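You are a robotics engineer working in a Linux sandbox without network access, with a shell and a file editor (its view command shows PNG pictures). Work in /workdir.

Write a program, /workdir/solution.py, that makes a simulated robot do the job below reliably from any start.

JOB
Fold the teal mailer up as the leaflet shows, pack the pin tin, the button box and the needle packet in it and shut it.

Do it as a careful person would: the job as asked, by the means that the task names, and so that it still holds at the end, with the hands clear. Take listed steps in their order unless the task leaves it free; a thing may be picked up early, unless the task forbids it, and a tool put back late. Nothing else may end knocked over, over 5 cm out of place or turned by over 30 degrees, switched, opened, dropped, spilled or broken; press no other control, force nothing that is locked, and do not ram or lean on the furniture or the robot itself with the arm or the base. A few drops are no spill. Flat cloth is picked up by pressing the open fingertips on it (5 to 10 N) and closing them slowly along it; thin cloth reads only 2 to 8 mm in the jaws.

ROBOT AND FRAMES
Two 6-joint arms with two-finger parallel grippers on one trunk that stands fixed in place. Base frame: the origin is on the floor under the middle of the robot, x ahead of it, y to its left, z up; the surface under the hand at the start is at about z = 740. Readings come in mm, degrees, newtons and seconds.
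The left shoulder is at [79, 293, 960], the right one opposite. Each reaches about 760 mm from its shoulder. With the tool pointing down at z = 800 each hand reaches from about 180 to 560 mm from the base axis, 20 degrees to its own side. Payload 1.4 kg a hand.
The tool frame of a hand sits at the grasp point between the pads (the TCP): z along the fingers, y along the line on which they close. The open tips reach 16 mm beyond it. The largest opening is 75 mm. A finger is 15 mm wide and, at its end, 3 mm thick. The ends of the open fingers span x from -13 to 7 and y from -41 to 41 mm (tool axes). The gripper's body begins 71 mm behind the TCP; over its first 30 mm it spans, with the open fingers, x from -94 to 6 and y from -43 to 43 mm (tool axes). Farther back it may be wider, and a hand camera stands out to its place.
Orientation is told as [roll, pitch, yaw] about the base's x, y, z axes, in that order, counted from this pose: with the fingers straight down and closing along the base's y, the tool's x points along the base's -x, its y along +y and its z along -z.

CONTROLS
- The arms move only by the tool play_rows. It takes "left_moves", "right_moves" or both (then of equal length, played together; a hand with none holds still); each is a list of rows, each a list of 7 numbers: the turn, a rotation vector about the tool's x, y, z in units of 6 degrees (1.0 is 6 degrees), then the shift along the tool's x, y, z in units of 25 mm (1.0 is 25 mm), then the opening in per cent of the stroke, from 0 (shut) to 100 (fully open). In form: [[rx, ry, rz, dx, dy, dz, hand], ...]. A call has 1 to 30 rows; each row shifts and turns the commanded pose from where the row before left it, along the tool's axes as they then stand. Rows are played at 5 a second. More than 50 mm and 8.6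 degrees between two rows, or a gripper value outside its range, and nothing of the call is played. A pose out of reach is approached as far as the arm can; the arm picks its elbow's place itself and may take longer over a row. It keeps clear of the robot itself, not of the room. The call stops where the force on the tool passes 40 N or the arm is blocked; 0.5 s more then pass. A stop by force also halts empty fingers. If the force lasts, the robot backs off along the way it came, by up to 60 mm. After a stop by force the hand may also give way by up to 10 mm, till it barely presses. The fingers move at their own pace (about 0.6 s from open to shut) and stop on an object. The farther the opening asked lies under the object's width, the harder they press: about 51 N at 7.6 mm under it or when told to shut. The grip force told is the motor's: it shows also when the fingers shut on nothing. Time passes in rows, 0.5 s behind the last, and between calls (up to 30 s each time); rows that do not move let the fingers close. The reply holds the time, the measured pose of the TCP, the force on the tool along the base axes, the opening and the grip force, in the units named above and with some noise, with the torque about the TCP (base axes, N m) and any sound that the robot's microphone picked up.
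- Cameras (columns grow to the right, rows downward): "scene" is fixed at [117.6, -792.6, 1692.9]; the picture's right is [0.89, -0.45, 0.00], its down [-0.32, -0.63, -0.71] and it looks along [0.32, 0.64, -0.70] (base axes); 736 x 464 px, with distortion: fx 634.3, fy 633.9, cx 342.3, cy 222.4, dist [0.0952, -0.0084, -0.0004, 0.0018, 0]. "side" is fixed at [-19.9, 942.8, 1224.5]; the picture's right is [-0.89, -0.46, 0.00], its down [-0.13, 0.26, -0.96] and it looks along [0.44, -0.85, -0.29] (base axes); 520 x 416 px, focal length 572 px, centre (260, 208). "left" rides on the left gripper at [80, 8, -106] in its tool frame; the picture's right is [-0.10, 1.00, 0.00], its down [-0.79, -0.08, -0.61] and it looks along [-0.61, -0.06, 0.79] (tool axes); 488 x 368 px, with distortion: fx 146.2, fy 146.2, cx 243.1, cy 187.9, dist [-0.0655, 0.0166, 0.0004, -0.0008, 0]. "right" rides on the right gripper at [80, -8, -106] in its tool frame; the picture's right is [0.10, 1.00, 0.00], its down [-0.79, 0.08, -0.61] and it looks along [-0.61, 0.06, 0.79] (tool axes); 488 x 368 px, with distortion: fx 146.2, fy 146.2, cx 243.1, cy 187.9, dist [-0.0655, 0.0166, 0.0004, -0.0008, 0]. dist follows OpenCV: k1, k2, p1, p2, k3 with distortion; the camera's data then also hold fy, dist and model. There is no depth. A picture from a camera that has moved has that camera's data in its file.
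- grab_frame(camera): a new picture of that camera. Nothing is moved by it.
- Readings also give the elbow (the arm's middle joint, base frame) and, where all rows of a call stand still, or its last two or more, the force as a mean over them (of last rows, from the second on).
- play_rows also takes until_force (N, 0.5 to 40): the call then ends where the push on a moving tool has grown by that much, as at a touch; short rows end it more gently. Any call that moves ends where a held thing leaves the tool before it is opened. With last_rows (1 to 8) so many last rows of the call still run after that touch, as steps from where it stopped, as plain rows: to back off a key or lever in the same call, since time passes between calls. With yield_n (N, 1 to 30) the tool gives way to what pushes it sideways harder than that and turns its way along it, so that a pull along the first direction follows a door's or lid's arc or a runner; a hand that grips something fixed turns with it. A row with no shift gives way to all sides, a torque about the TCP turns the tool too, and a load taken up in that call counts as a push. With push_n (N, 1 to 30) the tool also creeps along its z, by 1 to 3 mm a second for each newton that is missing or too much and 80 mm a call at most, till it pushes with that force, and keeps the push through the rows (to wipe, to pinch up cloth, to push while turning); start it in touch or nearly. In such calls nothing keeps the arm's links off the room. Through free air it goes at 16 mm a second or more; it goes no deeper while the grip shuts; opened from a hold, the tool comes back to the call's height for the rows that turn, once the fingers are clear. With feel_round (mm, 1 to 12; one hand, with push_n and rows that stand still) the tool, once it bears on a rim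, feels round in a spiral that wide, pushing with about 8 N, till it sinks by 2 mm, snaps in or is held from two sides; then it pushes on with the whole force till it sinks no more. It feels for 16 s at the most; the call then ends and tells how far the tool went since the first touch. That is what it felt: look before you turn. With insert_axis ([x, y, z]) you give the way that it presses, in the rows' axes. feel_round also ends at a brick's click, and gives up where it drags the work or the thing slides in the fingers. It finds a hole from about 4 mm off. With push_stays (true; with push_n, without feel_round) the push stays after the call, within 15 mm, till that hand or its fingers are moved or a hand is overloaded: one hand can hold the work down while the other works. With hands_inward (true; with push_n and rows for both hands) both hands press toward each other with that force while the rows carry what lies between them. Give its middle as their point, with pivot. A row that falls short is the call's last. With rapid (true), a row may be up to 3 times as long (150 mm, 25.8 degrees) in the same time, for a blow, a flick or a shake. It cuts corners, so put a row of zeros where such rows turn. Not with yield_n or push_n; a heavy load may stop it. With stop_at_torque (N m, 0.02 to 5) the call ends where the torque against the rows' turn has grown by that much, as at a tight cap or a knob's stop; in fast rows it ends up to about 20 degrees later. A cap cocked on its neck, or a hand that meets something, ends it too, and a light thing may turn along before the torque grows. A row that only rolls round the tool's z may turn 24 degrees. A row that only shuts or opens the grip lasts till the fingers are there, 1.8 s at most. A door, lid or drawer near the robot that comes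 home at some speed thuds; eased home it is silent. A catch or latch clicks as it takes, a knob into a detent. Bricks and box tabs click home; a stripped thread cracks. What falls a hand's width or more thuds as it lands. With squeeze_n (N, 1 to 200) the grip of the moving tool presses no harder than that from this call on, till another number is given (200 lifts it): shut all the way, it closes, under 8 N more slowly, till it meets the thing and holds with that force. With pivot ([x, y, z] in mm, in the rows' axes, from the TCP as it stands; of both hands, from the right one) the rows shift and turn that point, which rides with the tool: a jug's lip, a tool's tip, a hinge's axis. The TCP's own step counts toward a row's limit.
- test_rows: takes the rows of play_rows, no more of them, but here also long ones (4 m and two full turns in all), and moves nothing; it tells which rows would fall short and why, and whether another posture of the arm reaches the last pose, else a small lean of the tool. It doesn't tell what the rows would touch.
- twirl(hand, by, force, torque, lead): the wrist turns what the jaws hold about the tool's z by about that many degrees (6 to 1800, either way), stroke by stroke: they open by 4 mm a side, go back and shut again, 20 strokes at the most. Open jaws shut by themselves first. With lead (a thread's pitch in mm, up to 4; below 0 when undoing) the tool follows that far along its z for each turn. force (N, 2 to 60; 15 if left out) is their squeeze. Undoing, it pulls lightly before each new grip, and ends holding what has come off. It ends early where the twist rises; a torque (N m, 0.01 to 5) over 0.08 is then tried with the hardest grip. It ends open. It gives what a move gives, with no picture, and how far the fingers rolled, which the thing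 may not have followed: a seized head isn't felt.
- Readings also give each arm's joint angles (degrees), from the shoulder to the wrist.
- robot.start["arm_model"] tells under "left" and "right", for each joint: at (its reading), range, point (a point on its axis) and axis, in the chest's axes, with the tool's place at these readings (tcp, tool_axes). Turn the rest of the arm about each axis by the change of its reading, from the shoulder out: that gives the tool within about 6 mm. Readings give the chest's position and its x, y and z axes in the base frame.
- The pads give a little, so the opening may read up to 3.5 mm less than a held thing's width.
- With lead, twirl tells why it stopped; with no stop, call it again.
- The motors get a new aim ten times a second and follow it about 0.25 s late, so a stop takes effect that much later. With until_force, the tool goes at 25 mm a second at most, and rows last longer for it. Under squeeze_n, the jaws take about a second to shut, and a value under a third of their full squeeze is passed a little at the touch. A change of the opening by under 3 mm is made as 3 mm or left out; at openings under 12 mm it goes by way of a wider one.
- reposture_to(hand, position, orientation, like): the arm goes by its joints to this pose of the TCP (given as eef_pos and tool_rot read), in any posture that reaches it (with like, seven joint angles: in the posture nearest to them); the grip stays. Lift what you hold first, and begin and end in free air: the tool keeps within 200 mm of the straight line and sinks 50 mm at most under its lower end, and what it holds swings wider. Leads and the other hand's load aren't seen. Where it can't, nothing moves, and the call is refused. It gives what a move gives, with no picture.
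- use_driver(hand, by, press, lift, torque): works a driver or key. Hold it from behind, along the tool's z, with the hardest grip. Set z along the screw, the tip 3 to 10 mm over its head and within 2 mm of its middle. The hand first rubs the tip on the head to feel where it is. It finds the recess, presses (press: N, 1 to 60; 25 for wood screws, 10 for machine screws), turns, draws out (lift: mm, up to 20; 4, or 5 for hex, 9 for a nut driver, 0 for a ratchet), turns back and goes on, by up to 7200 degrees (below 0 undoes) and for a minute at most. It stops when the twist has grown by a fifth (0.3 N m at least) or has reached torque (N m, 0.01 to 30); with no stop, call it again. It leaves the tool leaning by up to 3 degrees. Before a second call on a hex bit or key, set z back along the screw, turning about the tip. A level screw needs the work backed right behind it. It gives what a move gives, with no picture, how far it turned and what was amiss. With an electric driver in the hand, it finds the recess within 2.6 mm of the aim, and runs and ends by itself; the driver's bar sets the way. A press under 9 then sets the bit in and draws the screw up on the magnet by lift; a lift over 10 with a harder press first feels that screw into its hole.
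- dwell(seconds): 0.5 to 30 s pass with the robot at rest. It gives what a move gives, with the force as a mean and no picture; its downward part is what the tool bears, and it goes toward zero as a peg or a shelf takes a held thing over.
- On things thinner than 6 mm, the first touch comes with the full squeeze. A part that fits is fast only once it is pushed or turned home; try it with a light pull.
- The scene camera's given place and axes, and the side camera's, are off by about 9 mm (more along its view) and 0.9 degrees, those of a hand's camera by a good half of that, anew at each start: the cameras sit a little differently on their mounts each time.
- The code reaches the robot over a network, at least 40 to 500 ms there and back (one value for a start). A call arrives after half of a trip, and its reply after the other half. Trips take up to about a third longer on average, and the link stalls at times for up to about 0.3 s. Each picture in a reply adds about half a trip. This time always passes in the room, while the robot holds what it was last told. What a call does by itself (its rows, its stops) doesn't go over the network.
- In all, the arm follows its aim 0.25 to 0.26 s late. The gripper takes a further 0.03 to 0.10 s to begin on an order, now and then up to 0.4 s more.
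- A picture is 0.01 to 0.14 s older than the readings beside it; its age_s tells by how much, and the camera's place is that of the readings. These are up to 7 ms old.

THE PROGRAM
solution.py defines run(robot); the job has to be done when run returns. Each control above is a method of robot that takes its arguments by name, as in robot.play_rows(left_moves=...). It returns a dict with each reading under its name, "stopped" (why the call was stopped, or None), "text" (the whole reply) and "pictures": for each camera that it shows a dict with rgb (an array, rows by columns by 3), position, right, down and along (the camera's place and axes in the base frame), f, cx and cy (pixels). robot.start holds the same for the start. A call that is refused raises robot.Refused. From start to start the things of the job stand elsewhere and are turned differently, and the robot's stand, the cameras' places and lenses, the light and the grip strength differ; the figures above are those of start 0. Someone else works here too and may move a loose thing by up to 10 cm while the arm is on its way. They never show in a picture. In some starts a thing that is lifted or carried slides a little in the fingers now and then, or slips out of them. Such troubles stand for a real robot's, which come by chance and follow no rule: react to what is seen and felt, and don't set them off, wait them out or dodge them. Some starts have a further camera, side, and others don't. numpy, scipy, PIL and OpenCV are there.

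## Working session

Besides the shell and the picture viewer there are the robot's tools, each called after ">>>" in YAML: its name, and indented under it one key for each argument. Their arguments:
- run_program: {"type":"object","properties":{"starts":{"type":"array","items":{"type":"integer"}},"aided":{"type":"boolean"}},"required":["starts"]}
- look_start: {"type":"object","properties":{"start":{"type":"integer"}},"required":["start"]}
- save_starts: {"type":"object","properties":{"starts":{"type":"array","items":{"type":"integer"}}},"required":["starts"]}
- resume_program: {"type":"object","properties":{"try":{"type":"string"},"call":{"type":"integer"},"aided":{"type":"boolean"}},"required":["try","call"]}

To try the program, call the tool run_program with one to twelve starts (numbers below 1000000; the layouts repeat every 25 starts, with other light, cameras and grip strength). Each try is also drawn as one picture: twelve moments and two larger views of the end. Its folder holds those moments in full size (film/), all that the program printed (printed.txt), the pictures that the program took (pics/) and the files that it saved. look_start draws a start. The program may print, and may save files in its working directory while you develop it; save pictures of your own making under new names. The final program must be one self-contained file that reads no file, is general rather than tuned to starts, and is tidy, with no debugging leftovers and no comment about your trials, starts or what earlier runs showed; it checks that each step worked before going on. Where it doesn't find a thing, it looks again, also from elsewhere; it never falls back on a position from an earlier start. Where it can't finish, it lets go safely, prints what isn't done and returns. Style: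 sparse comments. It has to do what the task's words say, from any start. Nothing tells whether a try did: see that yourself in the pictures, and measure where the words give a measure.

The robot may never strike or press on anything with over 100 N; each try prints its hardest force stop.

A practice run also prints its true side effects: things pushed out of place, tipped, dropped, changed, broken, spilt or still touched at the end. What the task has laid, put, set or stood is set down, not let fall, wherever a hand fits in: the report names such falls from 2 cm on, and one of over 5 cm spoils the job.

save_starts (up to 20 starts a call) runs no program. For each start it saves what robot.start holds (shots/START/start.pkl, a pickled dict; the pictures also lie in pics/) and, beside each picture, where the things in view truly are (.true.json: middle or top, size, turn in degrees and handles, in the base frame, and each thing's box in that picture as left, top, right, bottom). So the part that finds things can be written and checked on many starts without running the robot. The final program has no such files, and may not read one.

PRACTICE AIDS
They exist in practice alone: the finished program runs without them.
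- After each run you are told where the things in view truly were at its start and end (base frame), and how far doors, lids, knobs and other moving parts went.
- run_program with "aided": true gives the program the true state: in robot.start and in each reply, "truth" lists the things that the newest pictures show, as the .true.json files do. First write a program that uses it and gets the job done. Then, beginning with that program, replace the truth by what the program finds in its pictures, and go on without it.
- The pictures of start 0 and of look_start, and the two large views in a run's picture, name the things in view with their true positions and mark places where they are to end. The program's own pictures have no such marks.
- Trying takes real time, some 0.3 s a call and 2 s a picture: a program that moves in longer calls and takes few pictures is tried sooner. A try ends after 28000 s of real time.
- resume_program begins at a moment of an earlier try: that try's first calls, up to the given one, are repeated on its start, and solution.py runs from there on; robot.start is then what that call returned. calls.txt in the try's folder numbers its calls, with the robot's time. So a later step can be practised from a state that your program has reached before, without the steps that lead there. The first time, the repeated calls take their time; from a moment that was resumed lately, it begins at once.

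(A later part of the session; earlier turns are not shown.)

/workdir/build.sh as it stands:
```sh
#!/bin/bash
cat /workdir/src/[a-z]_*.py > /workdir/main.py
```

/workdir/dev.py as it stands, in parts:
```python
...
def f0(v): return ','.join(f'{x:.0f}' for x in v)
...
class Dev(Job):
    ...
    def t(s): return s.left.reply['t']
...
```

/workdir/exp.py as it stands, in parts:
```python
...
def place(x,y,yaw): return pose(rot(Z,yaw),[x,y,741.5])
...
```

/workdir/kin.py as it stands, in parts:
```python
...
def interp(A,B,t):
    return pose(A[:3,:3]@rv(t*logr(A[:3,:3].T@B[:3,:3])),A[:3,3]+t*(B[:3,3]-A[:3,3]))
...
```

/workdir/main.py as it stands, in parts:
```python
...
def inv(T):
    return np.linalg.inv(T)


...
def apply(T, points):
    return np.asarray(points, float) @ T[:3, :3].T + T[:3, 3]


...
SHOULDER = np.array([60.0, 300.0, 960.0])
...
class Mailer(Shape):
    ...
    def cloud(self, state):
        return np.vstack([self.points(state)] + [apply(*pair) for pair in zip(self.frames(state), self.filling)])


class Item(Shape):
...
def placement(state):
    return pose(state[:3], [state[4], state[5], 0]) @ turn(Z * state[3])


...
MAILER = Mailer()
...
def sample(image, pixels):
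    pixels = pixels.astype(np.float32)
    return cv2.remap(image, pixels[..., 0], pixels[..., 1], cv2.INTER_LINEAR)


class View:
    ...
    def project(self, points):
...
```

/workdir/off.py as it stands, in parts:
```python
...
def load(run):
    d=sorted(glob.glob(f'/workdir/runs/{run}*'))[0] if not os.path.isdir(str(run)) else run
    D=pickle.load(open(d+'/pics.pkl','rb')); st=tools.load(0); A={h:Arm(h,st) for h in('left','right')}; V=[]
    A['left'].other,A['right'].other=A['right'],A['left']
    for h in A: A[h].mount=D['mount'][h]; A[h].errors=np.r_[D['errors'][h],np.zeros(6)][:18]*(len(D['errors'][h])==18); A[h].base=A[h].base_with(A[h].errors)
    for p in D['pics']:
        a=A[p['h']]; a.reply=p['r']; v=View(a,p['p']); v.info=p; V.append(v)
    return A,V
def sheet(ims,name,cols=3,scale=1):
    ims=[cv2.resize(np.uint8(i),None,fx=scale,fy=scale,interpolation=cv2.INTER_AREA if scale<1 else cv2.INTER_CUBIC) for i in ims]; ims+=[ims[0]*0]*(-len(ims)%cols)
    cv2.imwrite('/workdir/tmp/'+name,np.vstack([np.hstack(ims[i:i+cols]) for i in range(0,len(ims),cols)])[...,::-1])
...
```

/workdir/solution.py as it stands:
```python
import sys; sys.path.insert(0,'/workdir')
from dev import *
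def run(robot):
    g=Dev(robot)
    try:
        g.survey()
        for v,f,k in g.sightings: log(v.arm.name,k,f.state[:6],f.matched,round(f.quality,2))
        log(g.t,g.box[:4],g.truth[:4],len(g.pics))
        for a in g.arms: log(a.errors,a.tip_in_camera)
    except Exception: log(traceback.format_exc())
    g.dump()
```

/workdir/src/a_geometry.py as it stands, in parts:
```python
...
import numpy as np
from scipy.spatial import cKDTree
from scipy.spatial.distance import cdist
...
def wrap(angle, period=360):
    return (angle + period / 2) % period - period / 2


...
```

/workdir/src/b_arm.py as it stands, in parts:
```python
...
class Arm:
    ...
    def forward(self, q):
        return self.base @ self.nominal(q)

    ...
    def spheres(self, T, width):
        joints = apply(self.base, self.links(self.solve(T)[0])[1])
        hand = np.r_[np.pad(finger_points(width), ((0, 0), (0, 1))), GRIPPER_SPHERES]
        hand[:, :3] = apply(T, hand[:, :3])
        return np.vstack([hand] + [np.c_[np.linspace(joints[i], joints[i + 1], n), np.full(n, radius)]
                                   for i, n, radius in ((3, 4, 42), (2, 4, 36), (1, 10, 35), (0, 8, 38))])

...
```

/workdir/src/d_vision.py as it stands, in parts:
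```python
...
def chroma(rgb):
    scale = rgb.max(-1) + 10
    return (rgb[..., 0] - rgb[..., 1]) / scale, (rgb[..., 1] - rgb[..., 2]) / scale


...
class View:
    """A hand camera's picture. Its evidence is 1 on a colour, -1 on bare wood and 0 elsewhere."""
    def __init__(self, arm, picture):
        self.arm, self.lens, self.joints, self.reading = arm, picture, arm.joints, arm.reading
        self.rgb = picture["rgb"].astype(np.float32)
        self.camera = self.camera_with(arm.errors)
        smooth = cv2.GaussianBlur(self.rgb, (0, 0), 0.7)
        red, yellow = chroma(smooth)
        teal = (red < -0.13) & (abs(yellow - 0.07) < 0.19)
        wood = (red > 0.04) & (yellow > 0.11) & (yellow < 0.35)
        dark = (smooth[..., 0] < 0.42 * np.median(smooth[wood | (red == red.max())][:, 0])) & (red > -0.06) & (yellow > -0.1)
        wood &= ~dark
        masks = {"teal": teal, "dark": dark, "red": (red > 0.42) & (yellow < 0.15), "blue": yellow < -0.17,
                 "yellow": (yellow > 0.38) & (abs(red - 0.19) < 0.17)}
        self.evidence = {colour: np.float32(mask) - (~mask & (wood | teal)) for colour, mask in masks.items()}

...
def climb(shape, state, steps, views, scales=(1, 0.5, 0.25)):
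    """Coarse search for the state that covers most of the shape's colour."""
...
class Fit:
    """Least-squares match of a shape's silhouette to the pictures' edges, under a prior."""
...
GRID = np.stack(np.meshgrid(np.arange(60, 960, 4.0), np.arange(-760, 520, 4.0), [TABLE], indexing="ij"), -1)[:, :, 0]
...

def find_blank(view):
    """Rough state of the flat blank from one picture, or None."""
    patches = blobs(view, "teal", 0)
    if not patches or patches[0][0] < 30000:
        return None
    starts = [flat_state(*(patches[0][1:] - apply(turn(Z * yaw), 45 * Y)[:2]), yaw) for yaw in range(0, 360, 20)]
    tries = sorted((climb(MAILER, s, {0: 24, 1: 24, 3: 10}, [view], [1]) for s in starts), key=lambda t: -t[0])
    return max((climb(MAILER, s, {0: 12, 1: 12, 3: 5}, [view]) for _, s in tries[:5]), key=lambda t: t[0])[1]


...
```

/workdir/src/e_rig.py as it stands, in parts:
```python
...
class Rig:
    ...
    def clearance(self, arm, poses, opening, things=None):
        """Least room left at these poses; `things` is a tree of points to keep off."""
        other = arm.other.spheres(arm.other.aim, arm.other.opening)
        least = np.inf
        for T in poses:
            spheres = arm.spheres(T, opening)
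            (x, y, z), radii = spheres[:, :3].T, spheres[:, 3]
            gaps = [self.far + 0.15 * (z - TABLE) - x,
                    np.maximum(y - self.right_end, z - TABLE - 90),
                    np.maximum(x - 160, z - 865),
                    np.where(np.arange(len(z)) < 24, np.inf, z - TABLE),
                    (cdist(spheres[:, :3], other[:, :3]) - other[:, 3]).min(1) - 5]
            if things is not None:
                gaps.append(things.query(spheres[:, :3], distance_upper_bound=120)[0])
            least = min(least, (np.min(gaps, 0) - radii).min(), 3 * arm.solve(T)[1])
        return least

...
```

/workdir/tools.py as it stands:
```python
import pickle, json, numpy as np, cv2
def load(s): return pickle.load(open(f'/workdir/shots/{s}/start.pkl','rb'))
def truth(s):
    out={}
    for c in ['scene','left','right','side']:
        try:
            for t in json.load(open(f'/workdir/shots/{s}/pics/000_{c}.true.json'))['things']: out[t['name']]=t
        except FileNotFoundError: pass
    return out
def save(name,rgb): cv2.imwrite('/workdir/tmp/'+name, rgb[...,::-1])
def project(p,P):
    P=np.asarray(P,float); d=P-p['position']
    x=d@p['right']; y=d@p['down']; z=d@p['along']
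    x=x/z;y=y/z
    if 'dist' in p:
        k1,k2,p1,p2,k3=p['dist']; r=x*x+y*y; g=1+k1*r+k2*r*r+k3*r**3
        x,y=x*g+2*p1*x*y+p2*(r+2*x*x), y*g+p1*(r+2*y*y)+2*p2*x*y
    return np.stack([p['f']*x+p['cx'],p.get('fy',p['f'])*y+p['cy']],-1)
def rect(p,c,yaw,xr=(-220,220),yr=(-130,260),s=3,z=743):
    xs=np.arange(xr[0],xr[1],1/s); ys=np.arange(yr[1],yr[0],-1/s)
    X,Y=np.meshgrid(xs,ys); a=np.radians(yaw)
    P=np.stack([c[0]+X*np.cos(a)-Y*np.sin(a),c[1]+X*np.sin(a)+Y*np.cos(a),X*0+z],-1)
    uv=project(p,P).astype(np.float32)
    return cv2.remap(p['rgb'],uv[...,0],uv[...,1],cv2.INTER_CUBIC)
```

>>> run_program:
  starts: [9,21]
  aided: true

```text
start 9: the program ran to its end; ended at 37 s after 13 calls; force stops 0; side effects: none; picture: runs/058_start9/film.png
truly, at the start (base frame, mm): teal mailer middle [365.0, -244.0, 741.0], turned 118.0 degrees; pin tin middle [501.0, 20.0, 748.0], turned -77.0 degrees; teal mailer inside top [361.0, -246.0, 743.0], turned 118.0 degrees; button box middle [406.0, -28.0, 748.0], turned 75.0 degrees; needle packet middle [312.0, 29.0, 748.0], turned 97.0 degrees; teal mailer back wall middle [299.0, -278.0, 741.0], turned to -0.0 degrees (shut 90.0, open 0.0); teal mailer lid middle [235.0, -312.0, 741.0], turned to -0.0 degrees (shut 90.0, open 0.0); teal mailer right back ear middle [257.0, -193.0, 741.0], turned to 0.0 degrees (shut 90.0, open 0.0); teal mailer right lid wing middle [195.0, -235.0, 741.0], turned to 0.0 degrees (shut 90.0, open 0.0); teal mailer left back ear middle [345.0, -361.0, 741.0], turned to 0.0 degrees (shut 90.0, open 0.0); teal mailer left lid wing middle [275.0, -388.0, 741.0], turned to 0.0 degrees (shut 90.0, open 0.0); teal mailer tuck flap middle [174.0, -344.0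, 741.0], turned to -0.0 degrees (shut 90.0, open 0.0); teal mailer right outer wall middle [316.0, -150.0, 741.0], turned to -0.0 degrees (shut 90.0, open 0.0); teal mailer left outer wall middle [414.0, -338.0, 741.0], turned to -0.0 degrees (shut 90.0, open 0.0); teal mailer right wall top middle [301.0, -123.0, 741.0], turned to -0.0 degrees (shut 90.0, open 0.0); teal mailer front wall middle [430.0, -210.0, 741.0], turned to 0.0 degrees (shut 90.0, open 0.0)
truly, at the end (base frame, mm): teal mailer middle [365.0, -244.0, 741.0], turned 118.0 degrees; pin tin middle [501.0, 20.0, 748.0], turned -77.0 degrees; teal mailer inside top [361.0, -246.0, 743.0], turned 118.0 degrees; button box middle [406.0, -28.0, 748.0], turned 75.0 degrees; needle packet middle [312.0, 29.0, 748.0], turned 97.0 degrees; teal mailer lid middle [235.0, -312.0, 741.0], turned to -0.0 degrees (shut 90.0, open 0.0); teal mailer right lid wing middle [195.0, -235.0, 741.0], turned to 0.0 degrees (shut 90.0, open 0.0); teal mailer back wall middle [299.0, -278.0, 741.0], turned to -0.0 degrees (shut 90.0, open 0.0); teal mailer right back ear middle [257.0, -193.0, 741.0], turned to 0.0 degrees (shut 90.0, open 0.0); teal mailer tuck flap middle [174.0, -344.0, 741.0], turned to -0.0 degrees (shut 90.0, open 0.0); teal mailer left lid wing middle [275.0, -388.0, 741.0], turned to 0.0 degrees (shut 90.0, open 0.0); teal mailer left back ear middle [345.0, -361.0, 741.0], turned to 0.0 degrees (shut 90.0, open 0.0); teal mailer right outer wall middle [316.0, -150.0, 741.0], turned to -0.0 degrees (shut 90.0, open 0.0); teal mailer right wall top middle [301.0, -123.0, 741.0], turned to -0.0 degrees (shut 90.0, open 0.0); teal mailer right inner wall middle [287.0, -96.0, 741.0], turned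 to -0.0 degrees (shut 90.0, open 0.0); teal mailer left outer wall middle [414.0, -338.0, 741.0], turned to -0.0 degrees (shut 90.0, open 0.0)
truly, parts that move: teal mailer back wall turns from 90 (shut) to 0 (open) degrees: -0 at the start, -0 to -0 on the way, -0 at the end; teal mailer lid turns from 90 (shut) to 0 (open) degrees: -0 at the start, -0 to -0 on the way, -0 at the end; teal mailer right back ear turns from 90 (shut) to 0 (open) degrees: 0 at the start, 0 to 0 on the way, 0 at the end; teal mailer right lid wing turns from 90 (shut) to 0 (open) degrees: 0 at the start, 0 to 0 on the way, 0 at the end; teal mailer left back ear turns from 90 (shut) to 0 (open) degrees: 0 at the start, 0 to 0 on the way, 0 at the end; teal mailer left lid wing turns from 90 (shut) to 0 (open) degrees: 0 at the start, 0 to 0 on the way, 0 at the end; teal mailer tuck flap turns from 90 (shut) to 0 (open) degrees: -0 at the start, -0 to -0 on the way, -0 at the end; teal mailer right outer wall turns from 90 (shut) to 0 (open) degrees: -0 at the start, -0 to -0 on the way, -0 at the end

start 21: the program ran to its end; ended at 20 s after 8 calls; force stops 0; side effects: none; picture: runs/058_start21/film.png
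truly, at the start (base frame, mm): teal mailer middle [273.0, -124.0, 741.0], turned -98.0 degrees; pin tin middle [339.0, 127.0, 748.0], turned 3.0 degrees; teal mailer inside top [277.0, -124.0, 743.0], turned -98.0 degrees; button box middle [434.0, 53.0, 748.0], turned -173.0 degrees; needle packet middle [441.0, 133.0, 748.0], turned -112.0 degrees; teal mailer back wall middle [347.0, -134.0, 741.0], turned to -0.0 degrees (shut 90.0, open 0.0); teal mailer left back ear middle [358.0, -40.0, 741.0], turned to 0.0 degrees (shut 90.0, open 0.0); teal mailer right back ear middle [331.0, -228.0, 741.0], turned to 0.0 degrees (shut 90.0, open 0.0); teal mailer front wall middle [200.0, -113.0, 741.0], turned to 0.0 degrees (shut 90.0, open 0.0); teal mailer left outer wall middle [288.0, -19.0, 741.0], turned to -0.0 degrees (shut 90.0, open 0.0); teal mailer right outer wall middle [258.0, -229.0, 741.0], turned to -0.0 degrees (shut 90.0, open 0.0); teal mailer lid middle [418.0, -145.0, 741.0], turned to -0.0 degrees (shut 90.0, open 0.0); teal mailer left wall top middle [293.0, 12.0, 741.0], turned to -0.0 degrees (shut 90.0, open 0.0); teal mailer left front ear middle [215.0, -19.0, 741.0], turned to -0.0 degrees (shut 90.0, open 0.0); teal mailer right wall top middle [254.0, -259.0, 741.0], turned to -0.0 degrees (shut 90.0, open 0.0); teal mailer right front ear middle [188.0, -207.0, 741.0], turned to -0.0 degrees (shut 90.0, open 0.0)
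truly, at the end (base frame, mm): teal mailer middle [273.0, -124.0, 741.0], turned -98.0 degrees; pin tin middle [339.0, 127.0, 748.0], turned 3.0 degrees; teal mailer inside top [277.0, -124.0, 743.0], turned -98.0 degrees; button box middle [434.0, 53.0, 748.0], turned -173.0 degrees; needle packet middle [441.0, 133.0, 748.0], turned -112.0 degrees; teal mailer right front ear middle [188.0, -207.0, 741.0], turned to -0.0 degrees (shut 90.0, open 0.0); teal mailer right wall top middle [254.0, -259.0, 741.0], turned to -0.0 degrees (shut 90.0, open 0.0); teal mailer right outer wall middle [258.0, -229.0, 741.0], turned to -0.0 degrees (shut 90.0, open 0.0); teal mailer right inner wall middle [249.0, -289.0, 741.0], turned to -0.0 degrees (shut 90.0, open 0.0); teal mailer front wall middle [200.0, -113.0, 741.0], turned to 0.0 degrees (shut 90.0, open 0.0); teal mailer right back ear middle [331.0, -228.0, 741.0], turned to 0.0 degrees (shut 90.0, open 0.0); teal mailer left inner wall middle [297.0, 41.0, 741.0], turned to -0.0 degrees (shut 90.0, open 0.0); teal mailer back wall middle [347.0, -134.0, 741.0], turned to -0.0 degrees (shut 90.0, open 0.0); teal mailer left wall top middle [293.0, 12.0, 741.0], turned to -0.0 degrees (shut 90.0, open 0.0); teal mailer right lid wing middle [406.0, -230.0, 741.0], turned to 0.0 degrees (shut 90.0, open 0.0); teal mailer left outer wall middle [288.0, -19.0, 741.0], turned to -0.0 degrees (shut 90.0, open 0.0)
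truly, parts that move: teal mailer back wall turns from 90 (shut) to 0 (open) degrees: -0 at the start, -0 to -0 on the way, -0 at the end; teal mailer left back ear turns from 90 (shut) to 0 (open) degrees: 0 at the start, 0 to 0 on the way, 0 at the end; teal mailer right back ear turns from 90 (shut) to 0 (open) degrees: 0 at the start, 0 to 0 on the way, 0 at the end; teal mailer front wall turns from 90 (shut) to 0 (open) degrees: 0 at the start, 0 to 0 on the way, 0 at the end; teal mailer left outer wall turns from 90 (shut) to 0 (open) degrees: -0 at the start, -0 to -0 on the way, -0 at the end; teal mailer right outer wall turns from 90 (shut) to 0 (open) degrees: -0 at the start, -0 to -0 on the way, -0 at the end; teal mailer lid turns from 90 (shut) to 0 (open) degrees: -0 at the start, -0 to -0 on the way, -0 at the end; teal mailer left wall top turns from 90 (shut) to 0 (open) degrees: -0 at the start, -0 to -0 on the way, -0 at the end
```

```bash
cd /workdir && grep -h STOP runs/058*/log.txt; grep -h -A1 "in survey" runs/058*/log.txt; cat geo.py | head -70
```

```text
   STOP ["right hand out of reach, approached as far as the arm can: row 13 (row 13: the arm would meet the robot's body; short by 3.0 mm and 3.0 degrees)"] qL 20,21,91,73,80,-15 qR 49,-31,143,69,99,-85
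   STOP ["right hand out of reach, approached as far as the arm can: row 21 (row 21: the arm would meet the robot's body; short by 8.0 mm and 2.0 degrees)"] qL 29,28,81,77,76,-5 qR -25,-51,142,69,76,92
  File "/workdir/main.py", line 740, in survey
    self.travel(arm, T)
--
  File "/workdir/main.py", line 740, in survey
    self.travel(arm, T)
from vis import *
from scipy.spatial.distance import cdist
LIM=np.array([[-148,173],[-88,118],[2,175],[-88,88],[2,178],[-118,118.]])
SG={'left':1,'right':-1}
def aik(h,T):
    s=SG[h]; x,z=T[:3,0]*[1,s,1],T[:3,2]*[1,s,1]
    W=T[:3,3]*[1,s,1]-44*x-166.3*z-[60,300,960]
    a=np.arctan2(W[1],W[0]); er=np.array([np.cos(a),np.sin(a),0]); n=np.array([-er[1],er[0],0])
    p=np.arctan2(-z[2],z@er); u=er*np.cos(p)-np.array([0,0,np.sin(p)])
    P=W-74*u-20*er; r,hh=P@er,P[2]; d=np.hypot(r,hh); L1,L2=264,252.24
    over=max(0,d-(L1+L2-.01)); d-=over
    q2=np.pi/2-np.arctan2(hh,r)-np.arccos(np.clip((L1*L1+d*d-L2*L2)/(2*L1*d),-1,1))
    q3=np.pi-np.arccos(np.clip((L1*L1+L2*L2-d*d)/(2*L1*L2),-1,1))+np.arctan2(60,245)
    q4=p-q2-q3+np.pi/2; q5=np.pi/2+np.arcsin(z@n)
    x0=np.cross(n,u); y0=np.cross(z,x0); q6=-np.arctan2(x@y0,x@x0)
    q=np.degrees([-a,q2,q3,q4,q5,q6])
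    m=np.minimum(q-LIM[:,0],LIM[:,1]-q); m[2]=min(m[2],q[2]-24)-over
    E=np.array([60,300,960])+20*er
    pts=np.array([E,E+L1*(er*np.sin(q2)+[0,0,np.cos(q2)]),E+P,W+[60,300,960],W+[60,300,960]-50*x0])*[1,s,1]
    return q,m,pts
def finger_pts(w):
    out=[]
    for hgt,x0,t in ((0,-8,3),(6,-11,3),(12,-17,3.5),(21,-26,5),(28,-33,7),(34,-40,9),(42,-52,12),(50,-68,16),(59,-88,21),(66,-92,23),(76,-92,23)):
        for x in np.linspace(x0,7,2+int((7-x0)/7)):
            for s in(-1,1):
                for y in (0,t): out.append([x,s*(w/2+y),16-hgt,0])
    return out
def hand(w):
    o=finger_pts(w)
    o+=[[x,y,z,0] for x in np.linspace(-94,6,11) for y in np.linspace(-43,43,9) for z in(-71,-85) if abs(y)>40 or x<-90 or x>5]
    o+=[[-44,0,z,30] for z in range(-100,-170,-12)]
    o+=[[x,0,-106,6] for x in range(-10,80,10)]+[[80,0,-108,18]]
    return np.array(o,float)
def arm(h,T,w):
    q,m,P=aik(h,T); H=hand(w); S=[np.c_[apply(T,H[:,:3]),H[:,3]]]
    for i,r in ((0,38),(1,35),(2,36),(3,42)):
        S.append(np.c_[np.linspace(P[i],P[i+1],10),np.full(10,r)])
    return np.vstack(S)
def gap(A,B):
    d=cdist(A[:,:3],B[:,:3])-A[:,3:]-B[:,3]; i,j=np.unravel_index(d.argmin(),d.shape); return d[i,j],i,j
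def part(i):
    n=len(finger_pts(0)); N=len(hand(0))
    return 'finger' if i<n else 'rail' if i<N-16 else 'motor' if i<N-10 else 'cam' if i<N else ['upper','fore','wrist','j5'][(i-N)//10]
def panel_gap(S,F):
    out={}
    for n in NAMES:
        X=apply(inv(F[n]),S[:,:3]); a=PAN[n]['poly']; b=np.roll(a,-1,0)-a
        v=X[:,None,:2]-a; t=np.clip((v*b).sum(-1)/(b*b).sum(-1),0,1); e=np.linalg.norm(v-t[...,None]*b,axis=-1).min(1)
        e=np.where(inside(a,X[:,:2]),0,e); d=np.hypot(e,np.maximum(np.abs(X[:,2])-1.5,0))-S[:,3]
        out[n]=(d.min(),int(d.argmin()))
    return out
if __name__=='__main__':
    from tools import load
    for h in SG:
        c=Chain(load(0),h); q=np.array([20,50,80,40,60,-70.]); print(aik(h,c.fk(np.radians(q)))[0])
```

```bash
cd /workdir && cat > tmp/t14.py <<'E'
import sys; sys.path.insert(0,'/workdir')
from off import *
a=Arm('right',tools.load(0))
for q in ([49,-31,143,69,99,-85],[-25,-51,142,69,76,92]):
    T=a.forward(np.array(q,float)); S=a.spheres(T,75)[:-18]; print('tcp',T[:3,3],'z',T[:3,2],'x',T[:3,0])
    d=np.hypot(S[:,0]-60,S[:,1]+300)-S[:,3]; i=d.argmin(); print(' shoulder',d[i],S[i]); i=(S[:,0]-S[:,3]).argmin(); print(' minx',S[i])
    d=np.maximum(S[:,0]-160,S[:,2]-865)-S[:,3]; print(' plat',d.min(),S[d.argmin()])
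E
python tmp/t14.py
```

```text
tcp [ 194.8 -250.5  918.8] z [ 0.1 -0.1 -1. ] x [ 0.7 -0.7  0.2]
 shoulder 70.96104965381096 [ 110.  -249.7  960.2    0. ]
 minx [  81.7 -220.4  963.9    0. ]
 plat 36.94041526810781 [ 161.9 -274.9  901.9    0. ]
tcp [ 221.1 -283.7  971.2] z [ 0.4  0.1 -0.9] x [0.4 0.9 0.2]
 shoulder 24.84409332865212 [ 115.1 -325.7 1181.9   36. ]
 minx [ 115.1 -325.7 1181.9   36. ]
 plat 76.18416543772378 [ 190.7 -272.2  941.2    0. ]
```

View /workdir/start0/pics/000_side.png

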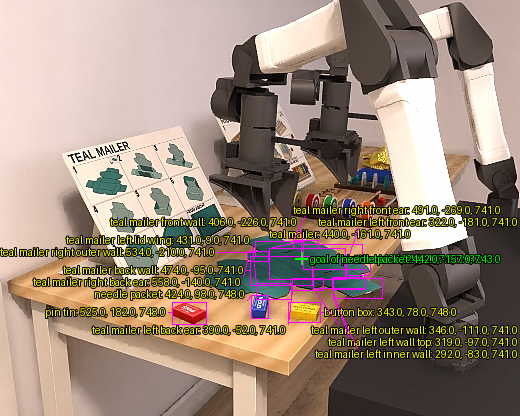

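```bash
cd /workdir && cat > tmp/t14.py <<'E'
import sys; sys.path.insert(0,'/workdir')
from off import *
a=Arm('right',tools.load(0))
for q in ([49,-31,143,69,99,-85],[-25,-51,142,69,76,92]):
    T=a.forward(np.array(q,float)); S=a.spheres(T,75)[:-26]; d=np.linalg.norm(S[:,:3]-[60,-300,940],axis=1)-S[:,3]; print(d.min(),S[d.argmin()])
ims=[]
for n in (0,1,3,5,8,14):
    box,V=pickle.load(open(f'sv_start{n}.pkl','rb'))
    T=[]
    for v in V:
        px=v.project(GRID); im=sample(np.float32(v.rgb),px); loc=apply(inv(v.camera),GRID)
        ok=(px>2).all(-1)&(px<[485,300]).all(-1)&(loc[...,2]>50)&(sample(np.float32(v.evidence['dark']),px)<.5)&(loc[...,2]/np.linalg.norm(loc,axis=-1)>.45)
        im=im/np.median(im[ok&(sample(np.float32(v.evidence['teal']),px)<-.5)],0)*[200,160,110]
        T.append(np.where(ok[...,None],im,np.nan))
    T=np.array(T); import warnings; warnings.simplefilter('ignore')
    M=np.nan_to_num(np.nanmedian(T,0)).clip(0,255)[::-1,::-1].copy()
    ims.append(M)
sheet(ims,'o.png',2,2)
E
python tmp/t14.py
```

```text
73.78213654361643 [ 110.  -249.7  960.2    0. ]
79.16708983608106 [ 121.5 -332.6  977.8    0. ]
```

View /workdir/tmp/o.png

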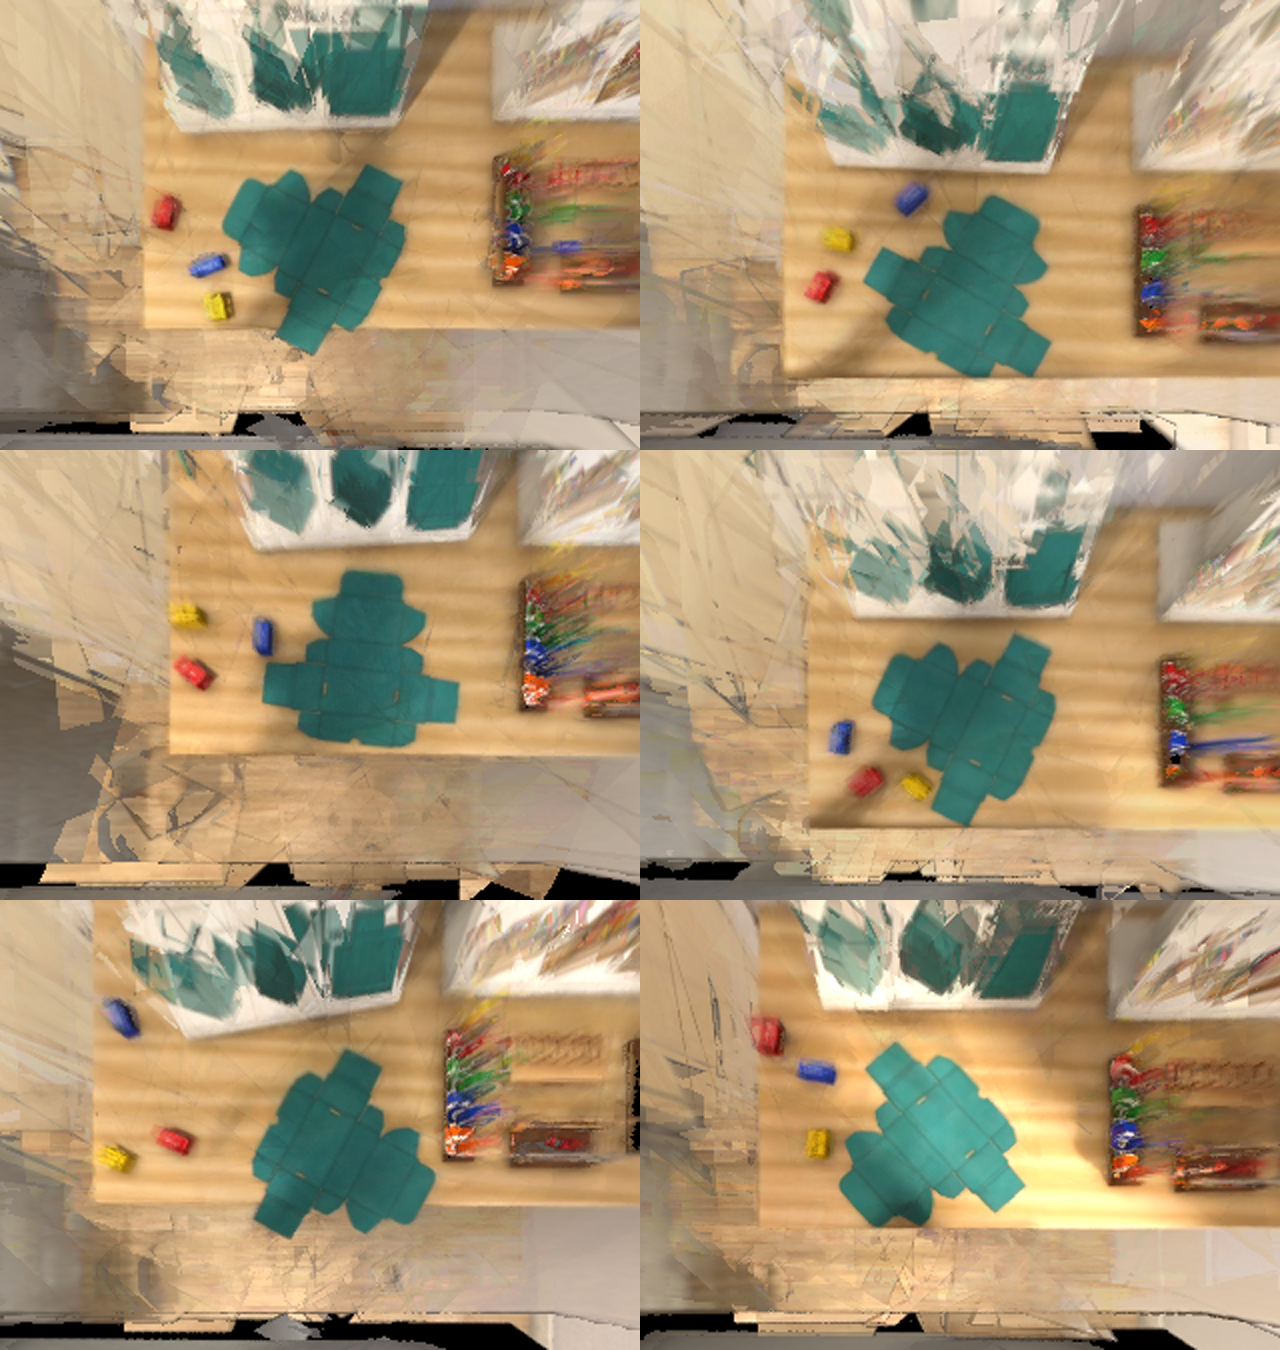

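```bash
cd /workdir && python - <<'E'
p='src/d_vision.py'; s=open(p).read()
s=s.replace('''        red, yellow = chroma(smooth)
''','''        red, yellow = chroma(smooth)
        self.yellowness = yellow
''')
s=s.replace('''def find_blank(view):''','''def top_view(views, images, height=0):
    """One layer on the grid for each picture, masked where it doesn't show that place."""
    layers = []
    for view, image in zip(views, images):
        pixels, rays = view.project(GRID + Z * height), apply(inv(view.camera), GRID)
        seen = (pixels > 2).all(-1) & (pixels < np.array(image.shape[::-1]) - 3).all(-1)
        seen &= (rays[..., 2] > 0.45 * np.linalg.norm(rays, axis=-1)) & (sample(view.evidence["dark"], pixels) < 0.5)
        layers.append(np.ma.array(sample(image, pixels), mask=~seen))
    return np.ma.array(layers)


def find_table(views, blank):
    """Near edge, left end and the limits that the leaflet and the reels set to the free top."""
    xs, ys = GRID[:, 0, 0], GRID[0, :, 1]
    x, y = apply(placement(blank), 45 * Y)[:2]
    wood = top_view(views, [-view.evidence["teal"] for view in views])
    tint = top_view(views, [view.yellowness for view in views])
    around = np.hypot(GRID[..., 0] - x, GRID[..., 1] - y) < 230
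    for layer, bare in zip(tint, wood):
        layer -= np.ma.median(layer[around & (bare.filled(0) > 0.9)])
    tint, wood = np.ma.median(tint, axis=0), wood.mean(0).filled(0)
    covered = sum((top_view(views, [view.evidence[colour] for view in views], 8) > 0.5).mean(0).filled(0)
                  for colour in ("red", "yellow", "blue"))
    covered = cv2.dilate(np.uint8((covered > 0.3) & (GRID[..., 1] > y)), np.ones((5, 5))) > 0
    covered |= cKDTree(MAILER.cloud(blank)).query(GRID)[0] < 14

    def step(profile, places, low, high):
        rise = np.convolve(profile, np.repeat([1, -1], 4), "same")
        return places[np.where((places > low) & (places < high), rise, -np.inf).argmax()] - 2

    tint = np.ma.array(tint.clip(-0.1, 0), mask=tint.mask | covered)
    near = step(np.ma.median(tint[:, abs(ys - y) < 300], axis=1).filled(-0.1), xs, 110, x)
    rows = (xs > near + 20) & (xs < near + 340)
    left_end = step(-np.ma.median(tint[rows], axis=0).filled(-0.1), ys, y + 150, 450)
    blocked = ~covered & ((wood < 0.5) | (tint.filled(-1) < -0.09))
    right_end = ys[(blocked[rows].mean(0) > 0.2) & (ys < y - 130) | (ys == ys[0])].max() + 12
    columns = (ys > right_end + 20) & (ys < left_end - 20)
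    far = xs[(blocked[:, columns].mean(1) > 0.08) & (xs > x + 130) | (xs == xs[-1])].min() - 6
    return near, far, left_end, right_end


def find_blank(view):''')
open(p,'w').write(s)
p='src/e_rig.py'; s=open(p).read()
s=s.replace('''                    np.maximum(x - 160, z - 865),
''','''                    np.maximum(x - 160, z - 865),
                    np.where(np.arange(len(z)) < len(z) - 18, np.linalg.norm(spheres[:, :3] - housing, axis=1) - 90, np.inf),
''').replace('''        least = np.inf
''','''        least, housing = np.inf, apply(arm.mirror, SHOULDER - 20 * Z)
''')
open(p,'w').write(s)
E
./build.sh; cat >> off.py <<'E'
def saved(n):
    box,V=pickle.load(open(f'/workdir/tmp/sv_start{n}.pkl','rb')); out=[]
    for v in V:
        v.arm.reply=v.info['r']; w=View(v.arm,v.lens); w.info=v.info; out.append(w)
    return box,out
E
cat > tmp/t15.py <<'E'
import sys; sys.path.insert(0,'/workdir')
from off import *
TR={0:(300,230),1:(200,230),3:(350,180),5:(200,180),8:(350,330),14:(300,280),19:(250,180)}
for n in TR:
    box,V=saved(n); t0=time.time(); r=find_table(V,box); print(n,box[:4]-V[0].info['truth'][:4],TR[n],f0(r),'|',f0([r[1]-r[0],r[2]-r[3]]),round(time.time()-t0,1))
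E
python tmp/t15.py
```

```text
0 [ -0.9  -0.3   0.  360.4] (300, 230) 298,690,238,-476 | 392,714 1.3
1 [ -1.5  -0.3   0.  359.5] (200, 230) 202,610,230,-472 | 408,702 1.1
3 [ -0.3  -0.9   0.  359.9] (350, 180) 346,754,182,-520 | 408,702 0.9
5 [-1.8  0.5  0.  -0.4] (200, 180) 198,618,182,-516 | 420,698 0.8
8 [-0.3  0.1  0.  -0.4] (350, 330) 350,682,334,-364 | 332,698 0.8
14 [-0.7 -0.6  0.  -0.2] (300, 280) 302,734,278,-412 | 432,690 0.9
19 [  0.2  -1.8   0.  360.7] (250, 180) 250,658,182,-512 | 408,694 0.8
```

```bash
cd /workdir && python - <<'E'
p='src/d_vision.py'; s=open(p).read()
s=s.replace('''"""Near edge, left end and the limits that the leaflet and the reels set to the free top."""''','''"""Limits of the free table top: near edge, leaflet (for each y of the grid), left end and reels."""''')
s=s.replace('''.max() + 12
    columns = (ys > right_end + 20) & (ys < left_end - 20)
    far = xs[(blocked[:, columns].mean(1) > 0.08) & (xs > x + 130) | (xs == xs[-1])].min() - 6
    return near, far, left_end, right_end
''','''.max() + 24
    blocked &= (GRID[..., 0] > x + 130) & (ys > right_end) & (ys < left_end - 15)
    far = np.where(binary_opening(blocked, np.ones((4, 4))), GRID[..., 0], xs[-1]).min(0) - 6
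    return near, minimum_filter1d(far, 9), left_end, right_end


def find_item(item, views, table):
    """State of an item that lies on a part of the grid, or None."""
    votes = top_view(views, [view.evidence[item.colour] for view in views], 12) > 0.5
    density = cv2.blur(votes.mean(0).filled(0) * table, (7, 7))
    i, j = np.unravel_index(density.argmax(), density.shape)
    views = [view for view, seen in zip(views, votes.filled(False)) if seen[i - 3:i + 4, j - 3:j + 4].sum() > 20]
    if not views:
        return None
    views = sorted(views, key=lambda view: np.linalg.norm(view.camera[:3, 3] - GRID[i, j]))[:3]
    starts = [np.r_[GRID[i, j] + Z * item.HEIGHT / 2, yaw, 0, 0] for yaw in (0, 45, 90, 135)]
    rough = max((climb(item, s, {0: 6, 1: 6, 3: 15}, views) for s in starts), key=lambda t: t[0])[1]
    fit = Fit(item, rough, np.array([10, 10, 0, 15, 0, 0]), views, reaches=(4, 3, 2, 2))
    item.fit = fit
    return fit.state if fit.matched > 10 and fit.quality > 0.5 else None
''')
open(p,'w').write(s)
p='src/a_geometry.py'; s=open(p).read()
s=s.replace("from scipy.spatial import","from scipy.ndimage import binary_opening, minimum_filter1d\nfrom scipy.spatial import")
open(p,'w').write(s)
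E
./build.sh; cat > tmp/t15.py <<'E'
import sys; sys.path.insert(0,'/workdir')
from off import *
TR={0:(300,230),1:(200,230),3:(350,180),5:(200,180),8:(350,330),14:(300,280),19:(250,180)}
items=[Item("pin tin", "red", 56, 34, (-29, -15)), Item("button box", "yellow", 52, 34, (30, -15)),Item("needle packet", "blue", 62, 26, (0, 23))]
for n in TR:
    box,V=saved(n); near,far,le,re_=find_table(V,box); print(n,near,le,re_,f0(np.interp(np.arange(-400,301,50),GRID[0,:,1],far)))
    tab=(GRID[...,0]>near-20)&(GRID[...,1]>re_+20)&(GRID[...,1]<le+20)&(GRID[...,0]<far+30)
    for it in items:
        out=[]
        for Vs in (V,V[1:2],V[-1:]):
            s=find_item(it,Vs,tab); t=V[0].info['items'][it.name]
            out.append('none' if s is None else f'{s[0]-t[0]:.0f},{s[1]-t[1]:.0f},{wrap(s[3]-t[3],180):.0f} {it.fit.matched}/{it.fit.quality:.2f}')
        print('   ',it.colour,*out,sep=' | ',end='')
    print()
E
time python tmp/t15.py
```

```text
0 298.0 238.0 -464.0 926,780,718,698,698,694,694,694,690,690,690,690,738,950,950
    | red | 2,0,1 148/0.96 | 1,0,1 48/0.92 | -1,1,1 53/0.91    | yellow | -1,-2,-1 106/0.78 | -1,-2,-3 28/1.00 | -2,-0,1 50/1.00    | blue | -2,-2,2 92/0.85 | -1,-2,-1 56/1.00 | -1,-0,-0 48/0.92
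1 202.0 230.0 -460.0 826,692,610,610,610,610,614,618,618,618,622,634,702,950,950
    | red | -0,-1,-0 146/0.91 | -2,-3,-8 39/0.89 | -2,0,-0 55/0.98    | yellow | -1,-0,-2 134/0.96 | -2,-1,-0 45/0.94 | -2,-1,-4 53/1.00    | blue | -1,-1,1 129/0.99 | none | -2,-1,1 41/1.00
3 346.0 182.0 -508.0 770,770,766,766,762,758,758,754,750,808,910,906,950,950,950
    | red | 1,-1,0 98/0.95 | -4,1,-1 55/1.00 | -2,-2,0 27/0.96    | yellow | 1,-2,2 90/0.93 | none | -3,-0,-0 25/0.93    | blue | 0,-1,-0 107/0.99 | -6,3,3 39/0.97 | -1,-2,-1 47/1.00
5 198.0 182.0 -504.0 734,622,618,618,618,618,618,618,618,618,622,680,950,950,950
    | red | -1,-2,0 112/0.93 | -1,-2,-1 46/0.94 | -2,0,-1 50/1.00    | yellow | -3,-1,-0 94/0.78 | -2,-5,2 44/0.98 | -1,-1,4 41/0.84    | blue | -2,-0,0 128/0.97 | -2,-3,2 37/0.95 | -1,1,0 54/0.98
8 350.0 334.0 -352.0 950,944,762,738,730,722,714,706,698,690,678,678,738,800,718
    | red | 1,-1,-0 115/0.87 | 1,-1,-1 51/0.94 | 0,1,-2 28/0.93    | yellow | 1,1,1 111/0.91 | 1,0,1 27/0.87 | 0,2,-0 45/0.98    | blue | 2,2,1 99/0.96 | none | 2,2,1 37/0.97
14 302.0 278.0 -400.0 934,852,754,734,738,738,734,736,734,734,734,734,834,900,950
    | red | 0,0,3 124/0.93 | none | none    | yellow | -1,0,1 79/0.85 | -1,-0,-2 40/0.87 | -1,2,1 45/0.92    | blue | -2,0,-0 139/0.96 | -1,0,-1 51/0.98 | -0,2,-4 16/1.00
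19 250.0 182.0 -500.0 658,662,662,666,666,670,674,674,750,862,890,890,950,950,950
    | red | -0,-1,0 103/0.90 | -7,-5,2 39/0.89 | -1,-1,-6 34/0.94    | yellow | 0,-2,0 143/0.99 | 1,-3,36 12/0.86 | -2,0,1 55/1.00    | blue | -0,-1,-1 89/0.94 | -6,1,2 32/0.91 | none
real	0m50.046s
user	0m50.064s
sys	0m0.164s
```

```bash
cd /workdir; for r in 038 039 044 045 047 048 049 050 053; do d=$(ls -d runs/$r*|head -1); echo "#$d"; grep -v "^import\|^from\|^@\|^def run" $d/solution.py | cut -c1-260; done; sed 's/  */ /g' runs/038*/log.txt | cut -c1-150 | head -40
```

```text
#runs/038_start16
START=16
    g=Rig(robot,START); g.set(at=(381,-68,175))
    back_wall(g)
    front_wall(g)
#runs/039_start16
START=16
    g=Rig(robot,START); g.set(at=(380,-70,175),back=86,lid=-35)
    if g.dry: g.aim['right']=on_lid(Plane(g,[0,46.5,0],Y,X,10),88,50)
    front_grip(g)
    front_over(g)
    home(g,'left')
    take_wall(g,'right'); carry(g,'right',(390,-40,-90))
    ear(g,'left',-1,0); ear(g,'left',1,-24)
#runs/044_start16
START=16
    g=Rig(robot,START); g.set(at=(394,-37,-90),back=76,lid=-40,front=88,fearL=90,bearL=90,bearR=-24,panels=True)
    if g.dry: g.held['right']=wall_grip(g,1); g.move('left',g.tool([-200,0,100],D,-X)); g.move('right',g.held['right'])
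    h='left'
    def P(x,y): return g.tool([x,y,30],lean(-55,0),-X)
    g.move(h,[P(-130,20),P(-130,72),P(-68,70)],tag='behind')
    for y in(53,48): 
        g.move(h,P(-68,y),step=6,tag='push'); g.wait(1 if y>50 else 8); g.move(h,P(-68,68),step=6,tag='off'); g.wait(1)
    g.move(h,[P(-130,72),up(P(-150,40),100)],tag=None); home(g,'left'); let_go(g,'right')
    g.cmd={h:read_pose(g.r,h) for h in SG}
    grip_hold(g,'left'); h='right'; s=1; t=1
    def P(a,r=31,dz=0):
        c,sn=cs(a); e=np.array([s*c,-t*sn,0]); m=np.array([-s*sn,-t*c,0]); z=np.interp(a,[0,60,120],[17,17,8])
        return g.tool(np.array([75*s,46.5*t,z+dz])+r*e-(1.5+3*abs(c)+5*abs(sn))*m,lean(s*48,-t*np.interp(a,[60,120],[0,20])),s*X),g.B[:3,:3]@m
    g.move(h,[P(-39,70,50)[0],P(-39,60)[0],P(-39,34)[0]],0,tag='behind')
    push(g,h,[[P(a) for a in leg] for leg in((-24,20,45,70),(90,),(110,),(125,),(140,),(155,))],f=1.5,tag='ear'); g.wait(8)
    g.move(h,[P(a,31,5)[0] for a in(130,100,75)]+[P(45,55,10)[0]],step=12,tag='off'); g.wait(1)
#runs/045_start16
START=16
    g=Rig(robot,START); g.set(at=(380,-84,176),back=84,lid=-38,front=84,bearL=-24,bearR=-24)
    home(g,'left'); home(g,'right'); g.cmd={h:read_pose(g.r,h) for h in SG}
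    take_wall(g,'left'); carry(g,'left',(410,-30,90)); g.set(panels=True)
    ear(g,'right',-1,-6); ear(g,'right',1,-24); home(g,'right'); let_go(g,'left'); grip_hold(g,'right')
    ear(g,'left',-1,-6); ear(g,'left',1,-24); g.move('left',up(g.aim['left'],70),tag=None)
    side(g,'left'); home(g,'left'); let_go(g,'right'); grip_hold(g,'left')
    side(g,'right'); g.pic('right')
    b=g.ang['back']; take_lid(g,'right',b,b+g.ang['lid']); let_go(g,'left')
    wing(g,'left'); home(g,'left'); drop_lid(g,'right'); g.pic('scene')
    b=g.ang['back']; take_lid(g,'left',b,b+g.ang['lid'])
    wing(g,'right'); home(g,'right'); drop_lid(g,'left'); g.pic('scene'); log(g.ang)
#runs/047_start16
START=16
    g=Rig(robot,START); g.set(at=(406,-31,90),back=84,lid=-38,front=90,bearL=-24,bearR=-24,fearL=94,panels=True)
    if g.dry: grip_hold(g,'left')
    g.move('right',up(g.aim['right'],110),tag=None)
    ear(g,'right',1,-24); home(g,'right'); let_go(g,'left'); grip_hold(g,'right')
    ear(g,'left',1,-24); ear(g,'left',-1,-6)
    side(g,'left'); home(g,'left'); let_go(g,'right'); grip_hold(g,'left')
    side(g,'right'); g.pic('right')
    b=g.ang['back']; take_lid(g,'right',b,b+g.ang['lid']); let_go(g,'left')
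    wing(g,'left'); home(g,'left'); drop_lid(g,'right'); g.pic('scene')
    b=g.ang['back']; take_lid(g,'left',b,b+g.ang['lid'])
    wing(g,'right'); home(g,'right'); drop_lid(g,'left'); g.pic('scene'); log(g.ang)
#runs/048_start16
START=16
    g=Rig(robot,START); g.set(at=(406,-31,90),back=76,lid=-38,front=90,bearL=90,bearR=90,fearL=94,fearR=92,panels=True)
    if g.dry: home(g,'left'); grip_hold(g,'right')
    square(g,'left'); g.set(back=84)
    side(g,'left'); home(g,'left'); let_go(g,'right'); grip_hold(g,'left')
    side(g,'right'); g.pic('right'); home(g,'right')
#runs/049_start16
START=16
    g=Rig(robot,START); g.set(at=(406,-31,90),back=84,lid=-38,front=90,bearL=90,bearR=90,fearL=94,fearR=92,panels=True)
    if g.dry: home(g,'left'); grip_hold(g,'right')
    lock(g,'left'); home(g,'left'); let_go(g,'right'); grip_hold(g,'left')
    side(g,'right'); g.pic('right'); home(g,'right')
#runs/050_start16
START=16
    g=Rig(robot,START); g.set(at=(403,-36,90),back=90,lid=-39,front=90,panels=True,**{k+s:90 for k in('bear','fear','outer','top','inner') for s in 'LR'})
    if g.dry: home(g,'right'); grip_hold(g,'left')
    shift(g,'left',(410,-40,120))
    wing(g,'right',-1,g.ang['lid']); g.pic('right'); home(g,'right'); shift(g,'left',(410,-30,90)); let_go(g,'left'); grip_hold(g,'right'); shift(g,'right',(410,-20,60))
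    wing(g,'left',1,g.ang['lid']); g.pic('left'); home(g,'left'); shift(g,'right',(385,-20,105))
    tuck(g,'left',g.ang['lid']); g.pic('left'); g.pic('scene'); log(g.ang)
    shut(g,'left',90-g.ang['lid']); home(g,'left'); g.wait(5); g.pic('scene'); log(g.ang)
#runs/053_start16
START=16
    g=Rig(robot,START); g.set(at=(385,-24,105),back=90,lid=-39,front=90,wingL=94,wingR=94,panels=True,**{k+s:90 for k in('bear','fear','outer','top','inner') for s in 'LR'})
    if g.dry: home(g,'left'); grip_hold(g,'right'); g.move('left',up(wedge(g,'left',92,42,70),50)); del g.robot.F
    shut2(g,'left'); home(g,'left'); g.wait(5); g.pic('scene'); log(g.ang)
state from dir/runs/037_start16/state.pkl
51 touch l -0,-25,-3 d -1,-1,4 F 2,-1,4 381,-68,175,0
52 hold l 2,-46,-20 d -3,18,19 F -0,-0,13 
58 land r -7,249,-4 d 1,-2,2 F 0,-1,3 
60 pre r -7,235,-0 d 1,6,1 F -1,3,-1 
64 arc r -7,143,153 d -0,-1,-0 F -3,2,-0 back=36 lid=29 tuck=6 
68 off r -7,272,76 d 1,-1,0 F 1,-2,-0 back=9 tuck=1 
72 around r -7,174,30 d 3,-3,-0 F -1,0,-1 w49.1/0 lid=8 
74 grip r -7,174,30 d 2,-5,4 F -1,0,2 w2.3/60 back=5 lid=19 tuck=2 
80 fold r -8,28,112 d 1,3,4 F 4,2,6 w2.3/60 front=1 back=126 lid=-48 tuck=-2 380,-68,175,0
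82 over r -7,18,100 d 0,3,5 F 0,3,11 w2.3/60 back=141 lid=-64 bearL=-12 
 got 144.2 [-45.7 32.2]
83 over r -7,16,93 d 0,2,7 F 3,3,15 w2.3/60 back=147 lid=-70 bearL=-27 
 got 150.4 [-48.5 27.2]
84 over r -7,16,92 d 0,1,7 F 2,3,13 w2.3/60 bearR=-36 back=149 lid=-73 bearL=-36 
 got 152.4 [-49.5 25.5]
wait 8 bearR=-47 back=151 lid=-75 bearL=-47
96 back r -7,97,114 d -1,1,-2 F 3,0,-1 w2.2/60 back=85 lid=-34 bearL=-24 380,-69,175,1
105 tip r -7,119,134 d -0,-1,0 F 1,-1,0 w2.3/60 bearR=-24 back=77 lid=-43 380,-73,175,3
108 around l 27,-79,44 d 1,-2,3 F 1,-1,1 w59.9/0 
110 grip l 28,-80,44 d -0,0,6 F 1,-0,2 w2.5/60 front=27 back=78 lid=-42 381,-74,175,1
112 lower r -7,90,114 d -0,1,-1 F 1,1,-2 w2.2/60 l 26,-80,15 d 1,1,7 F -0,-2,3 w2.3/60 front=24 back=94 lid=-40 379,-76,175,3
115 roll l 28,-55,28 d -1,8,11 F -2,0,13 w2.3/60 front=90 lid=-43 381,-80,175,0
wait 3 
121 unroll l 28,-74,24 d -1,5,7 F -3,0,4 w2.3/60 front=55 
123 open l 27,-70,24 d 0,1,3 F -0,0,-0 w26.4/0 front=50 back=92 380,-76,175,1
124 out l 27,-98,72 d -2,-2,-0 F -1,1,-1 w26.4/0 tuck=-1 380,-75,175,2
126 beside l 25,-85,21 d -1,-1,3 F 0,-0,0 back=91 
129 brace r -8,53,118 d 1,-2,3 F 1,1,0 w2.3/59 back=111 lid=-40 380,-64,175,0
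132 push l 21,-40,33 d 2,-7,-0 F 2,-6,3 front=88 back=129 lid=-53 tuck=-2 375,-99,175,1
134 over l 22,-40,21 d 1,-9,0 F 1,-5,2 front=85 back=131 lid=-56 375,-104,175,2
135 over l 22,-37,7 d 2,-11,-1 F 1,-7,5 front=76 back=134 lid=-60 374,-109,175,3
136 over l 22,-36,5 d 2,-11,0 F 2,-8,6 
137 over l 22,-36,4 d 2,-10,-2 F 0,-6,2 374,-110,175,3
wait 8 
150 off l 23,-102,90 d -1,-1,-2 F -0,1,-1 front=50 back=121 lid=-48 378,-80,175,0
153 unbrace r -7,95,114 d 0,1,0 F 2,0,0 w2.3/60 back=87 lid=-39 tuck=-1 377,-85,175,2
154 open r -7,95,114 d 0,0,-0 F 0,1,1 w49.1/0 back=86 377,-85,175,0
156 away r 8,152,182 d 1,-1,-1 F -1,0,-1 w49.1/0 
```

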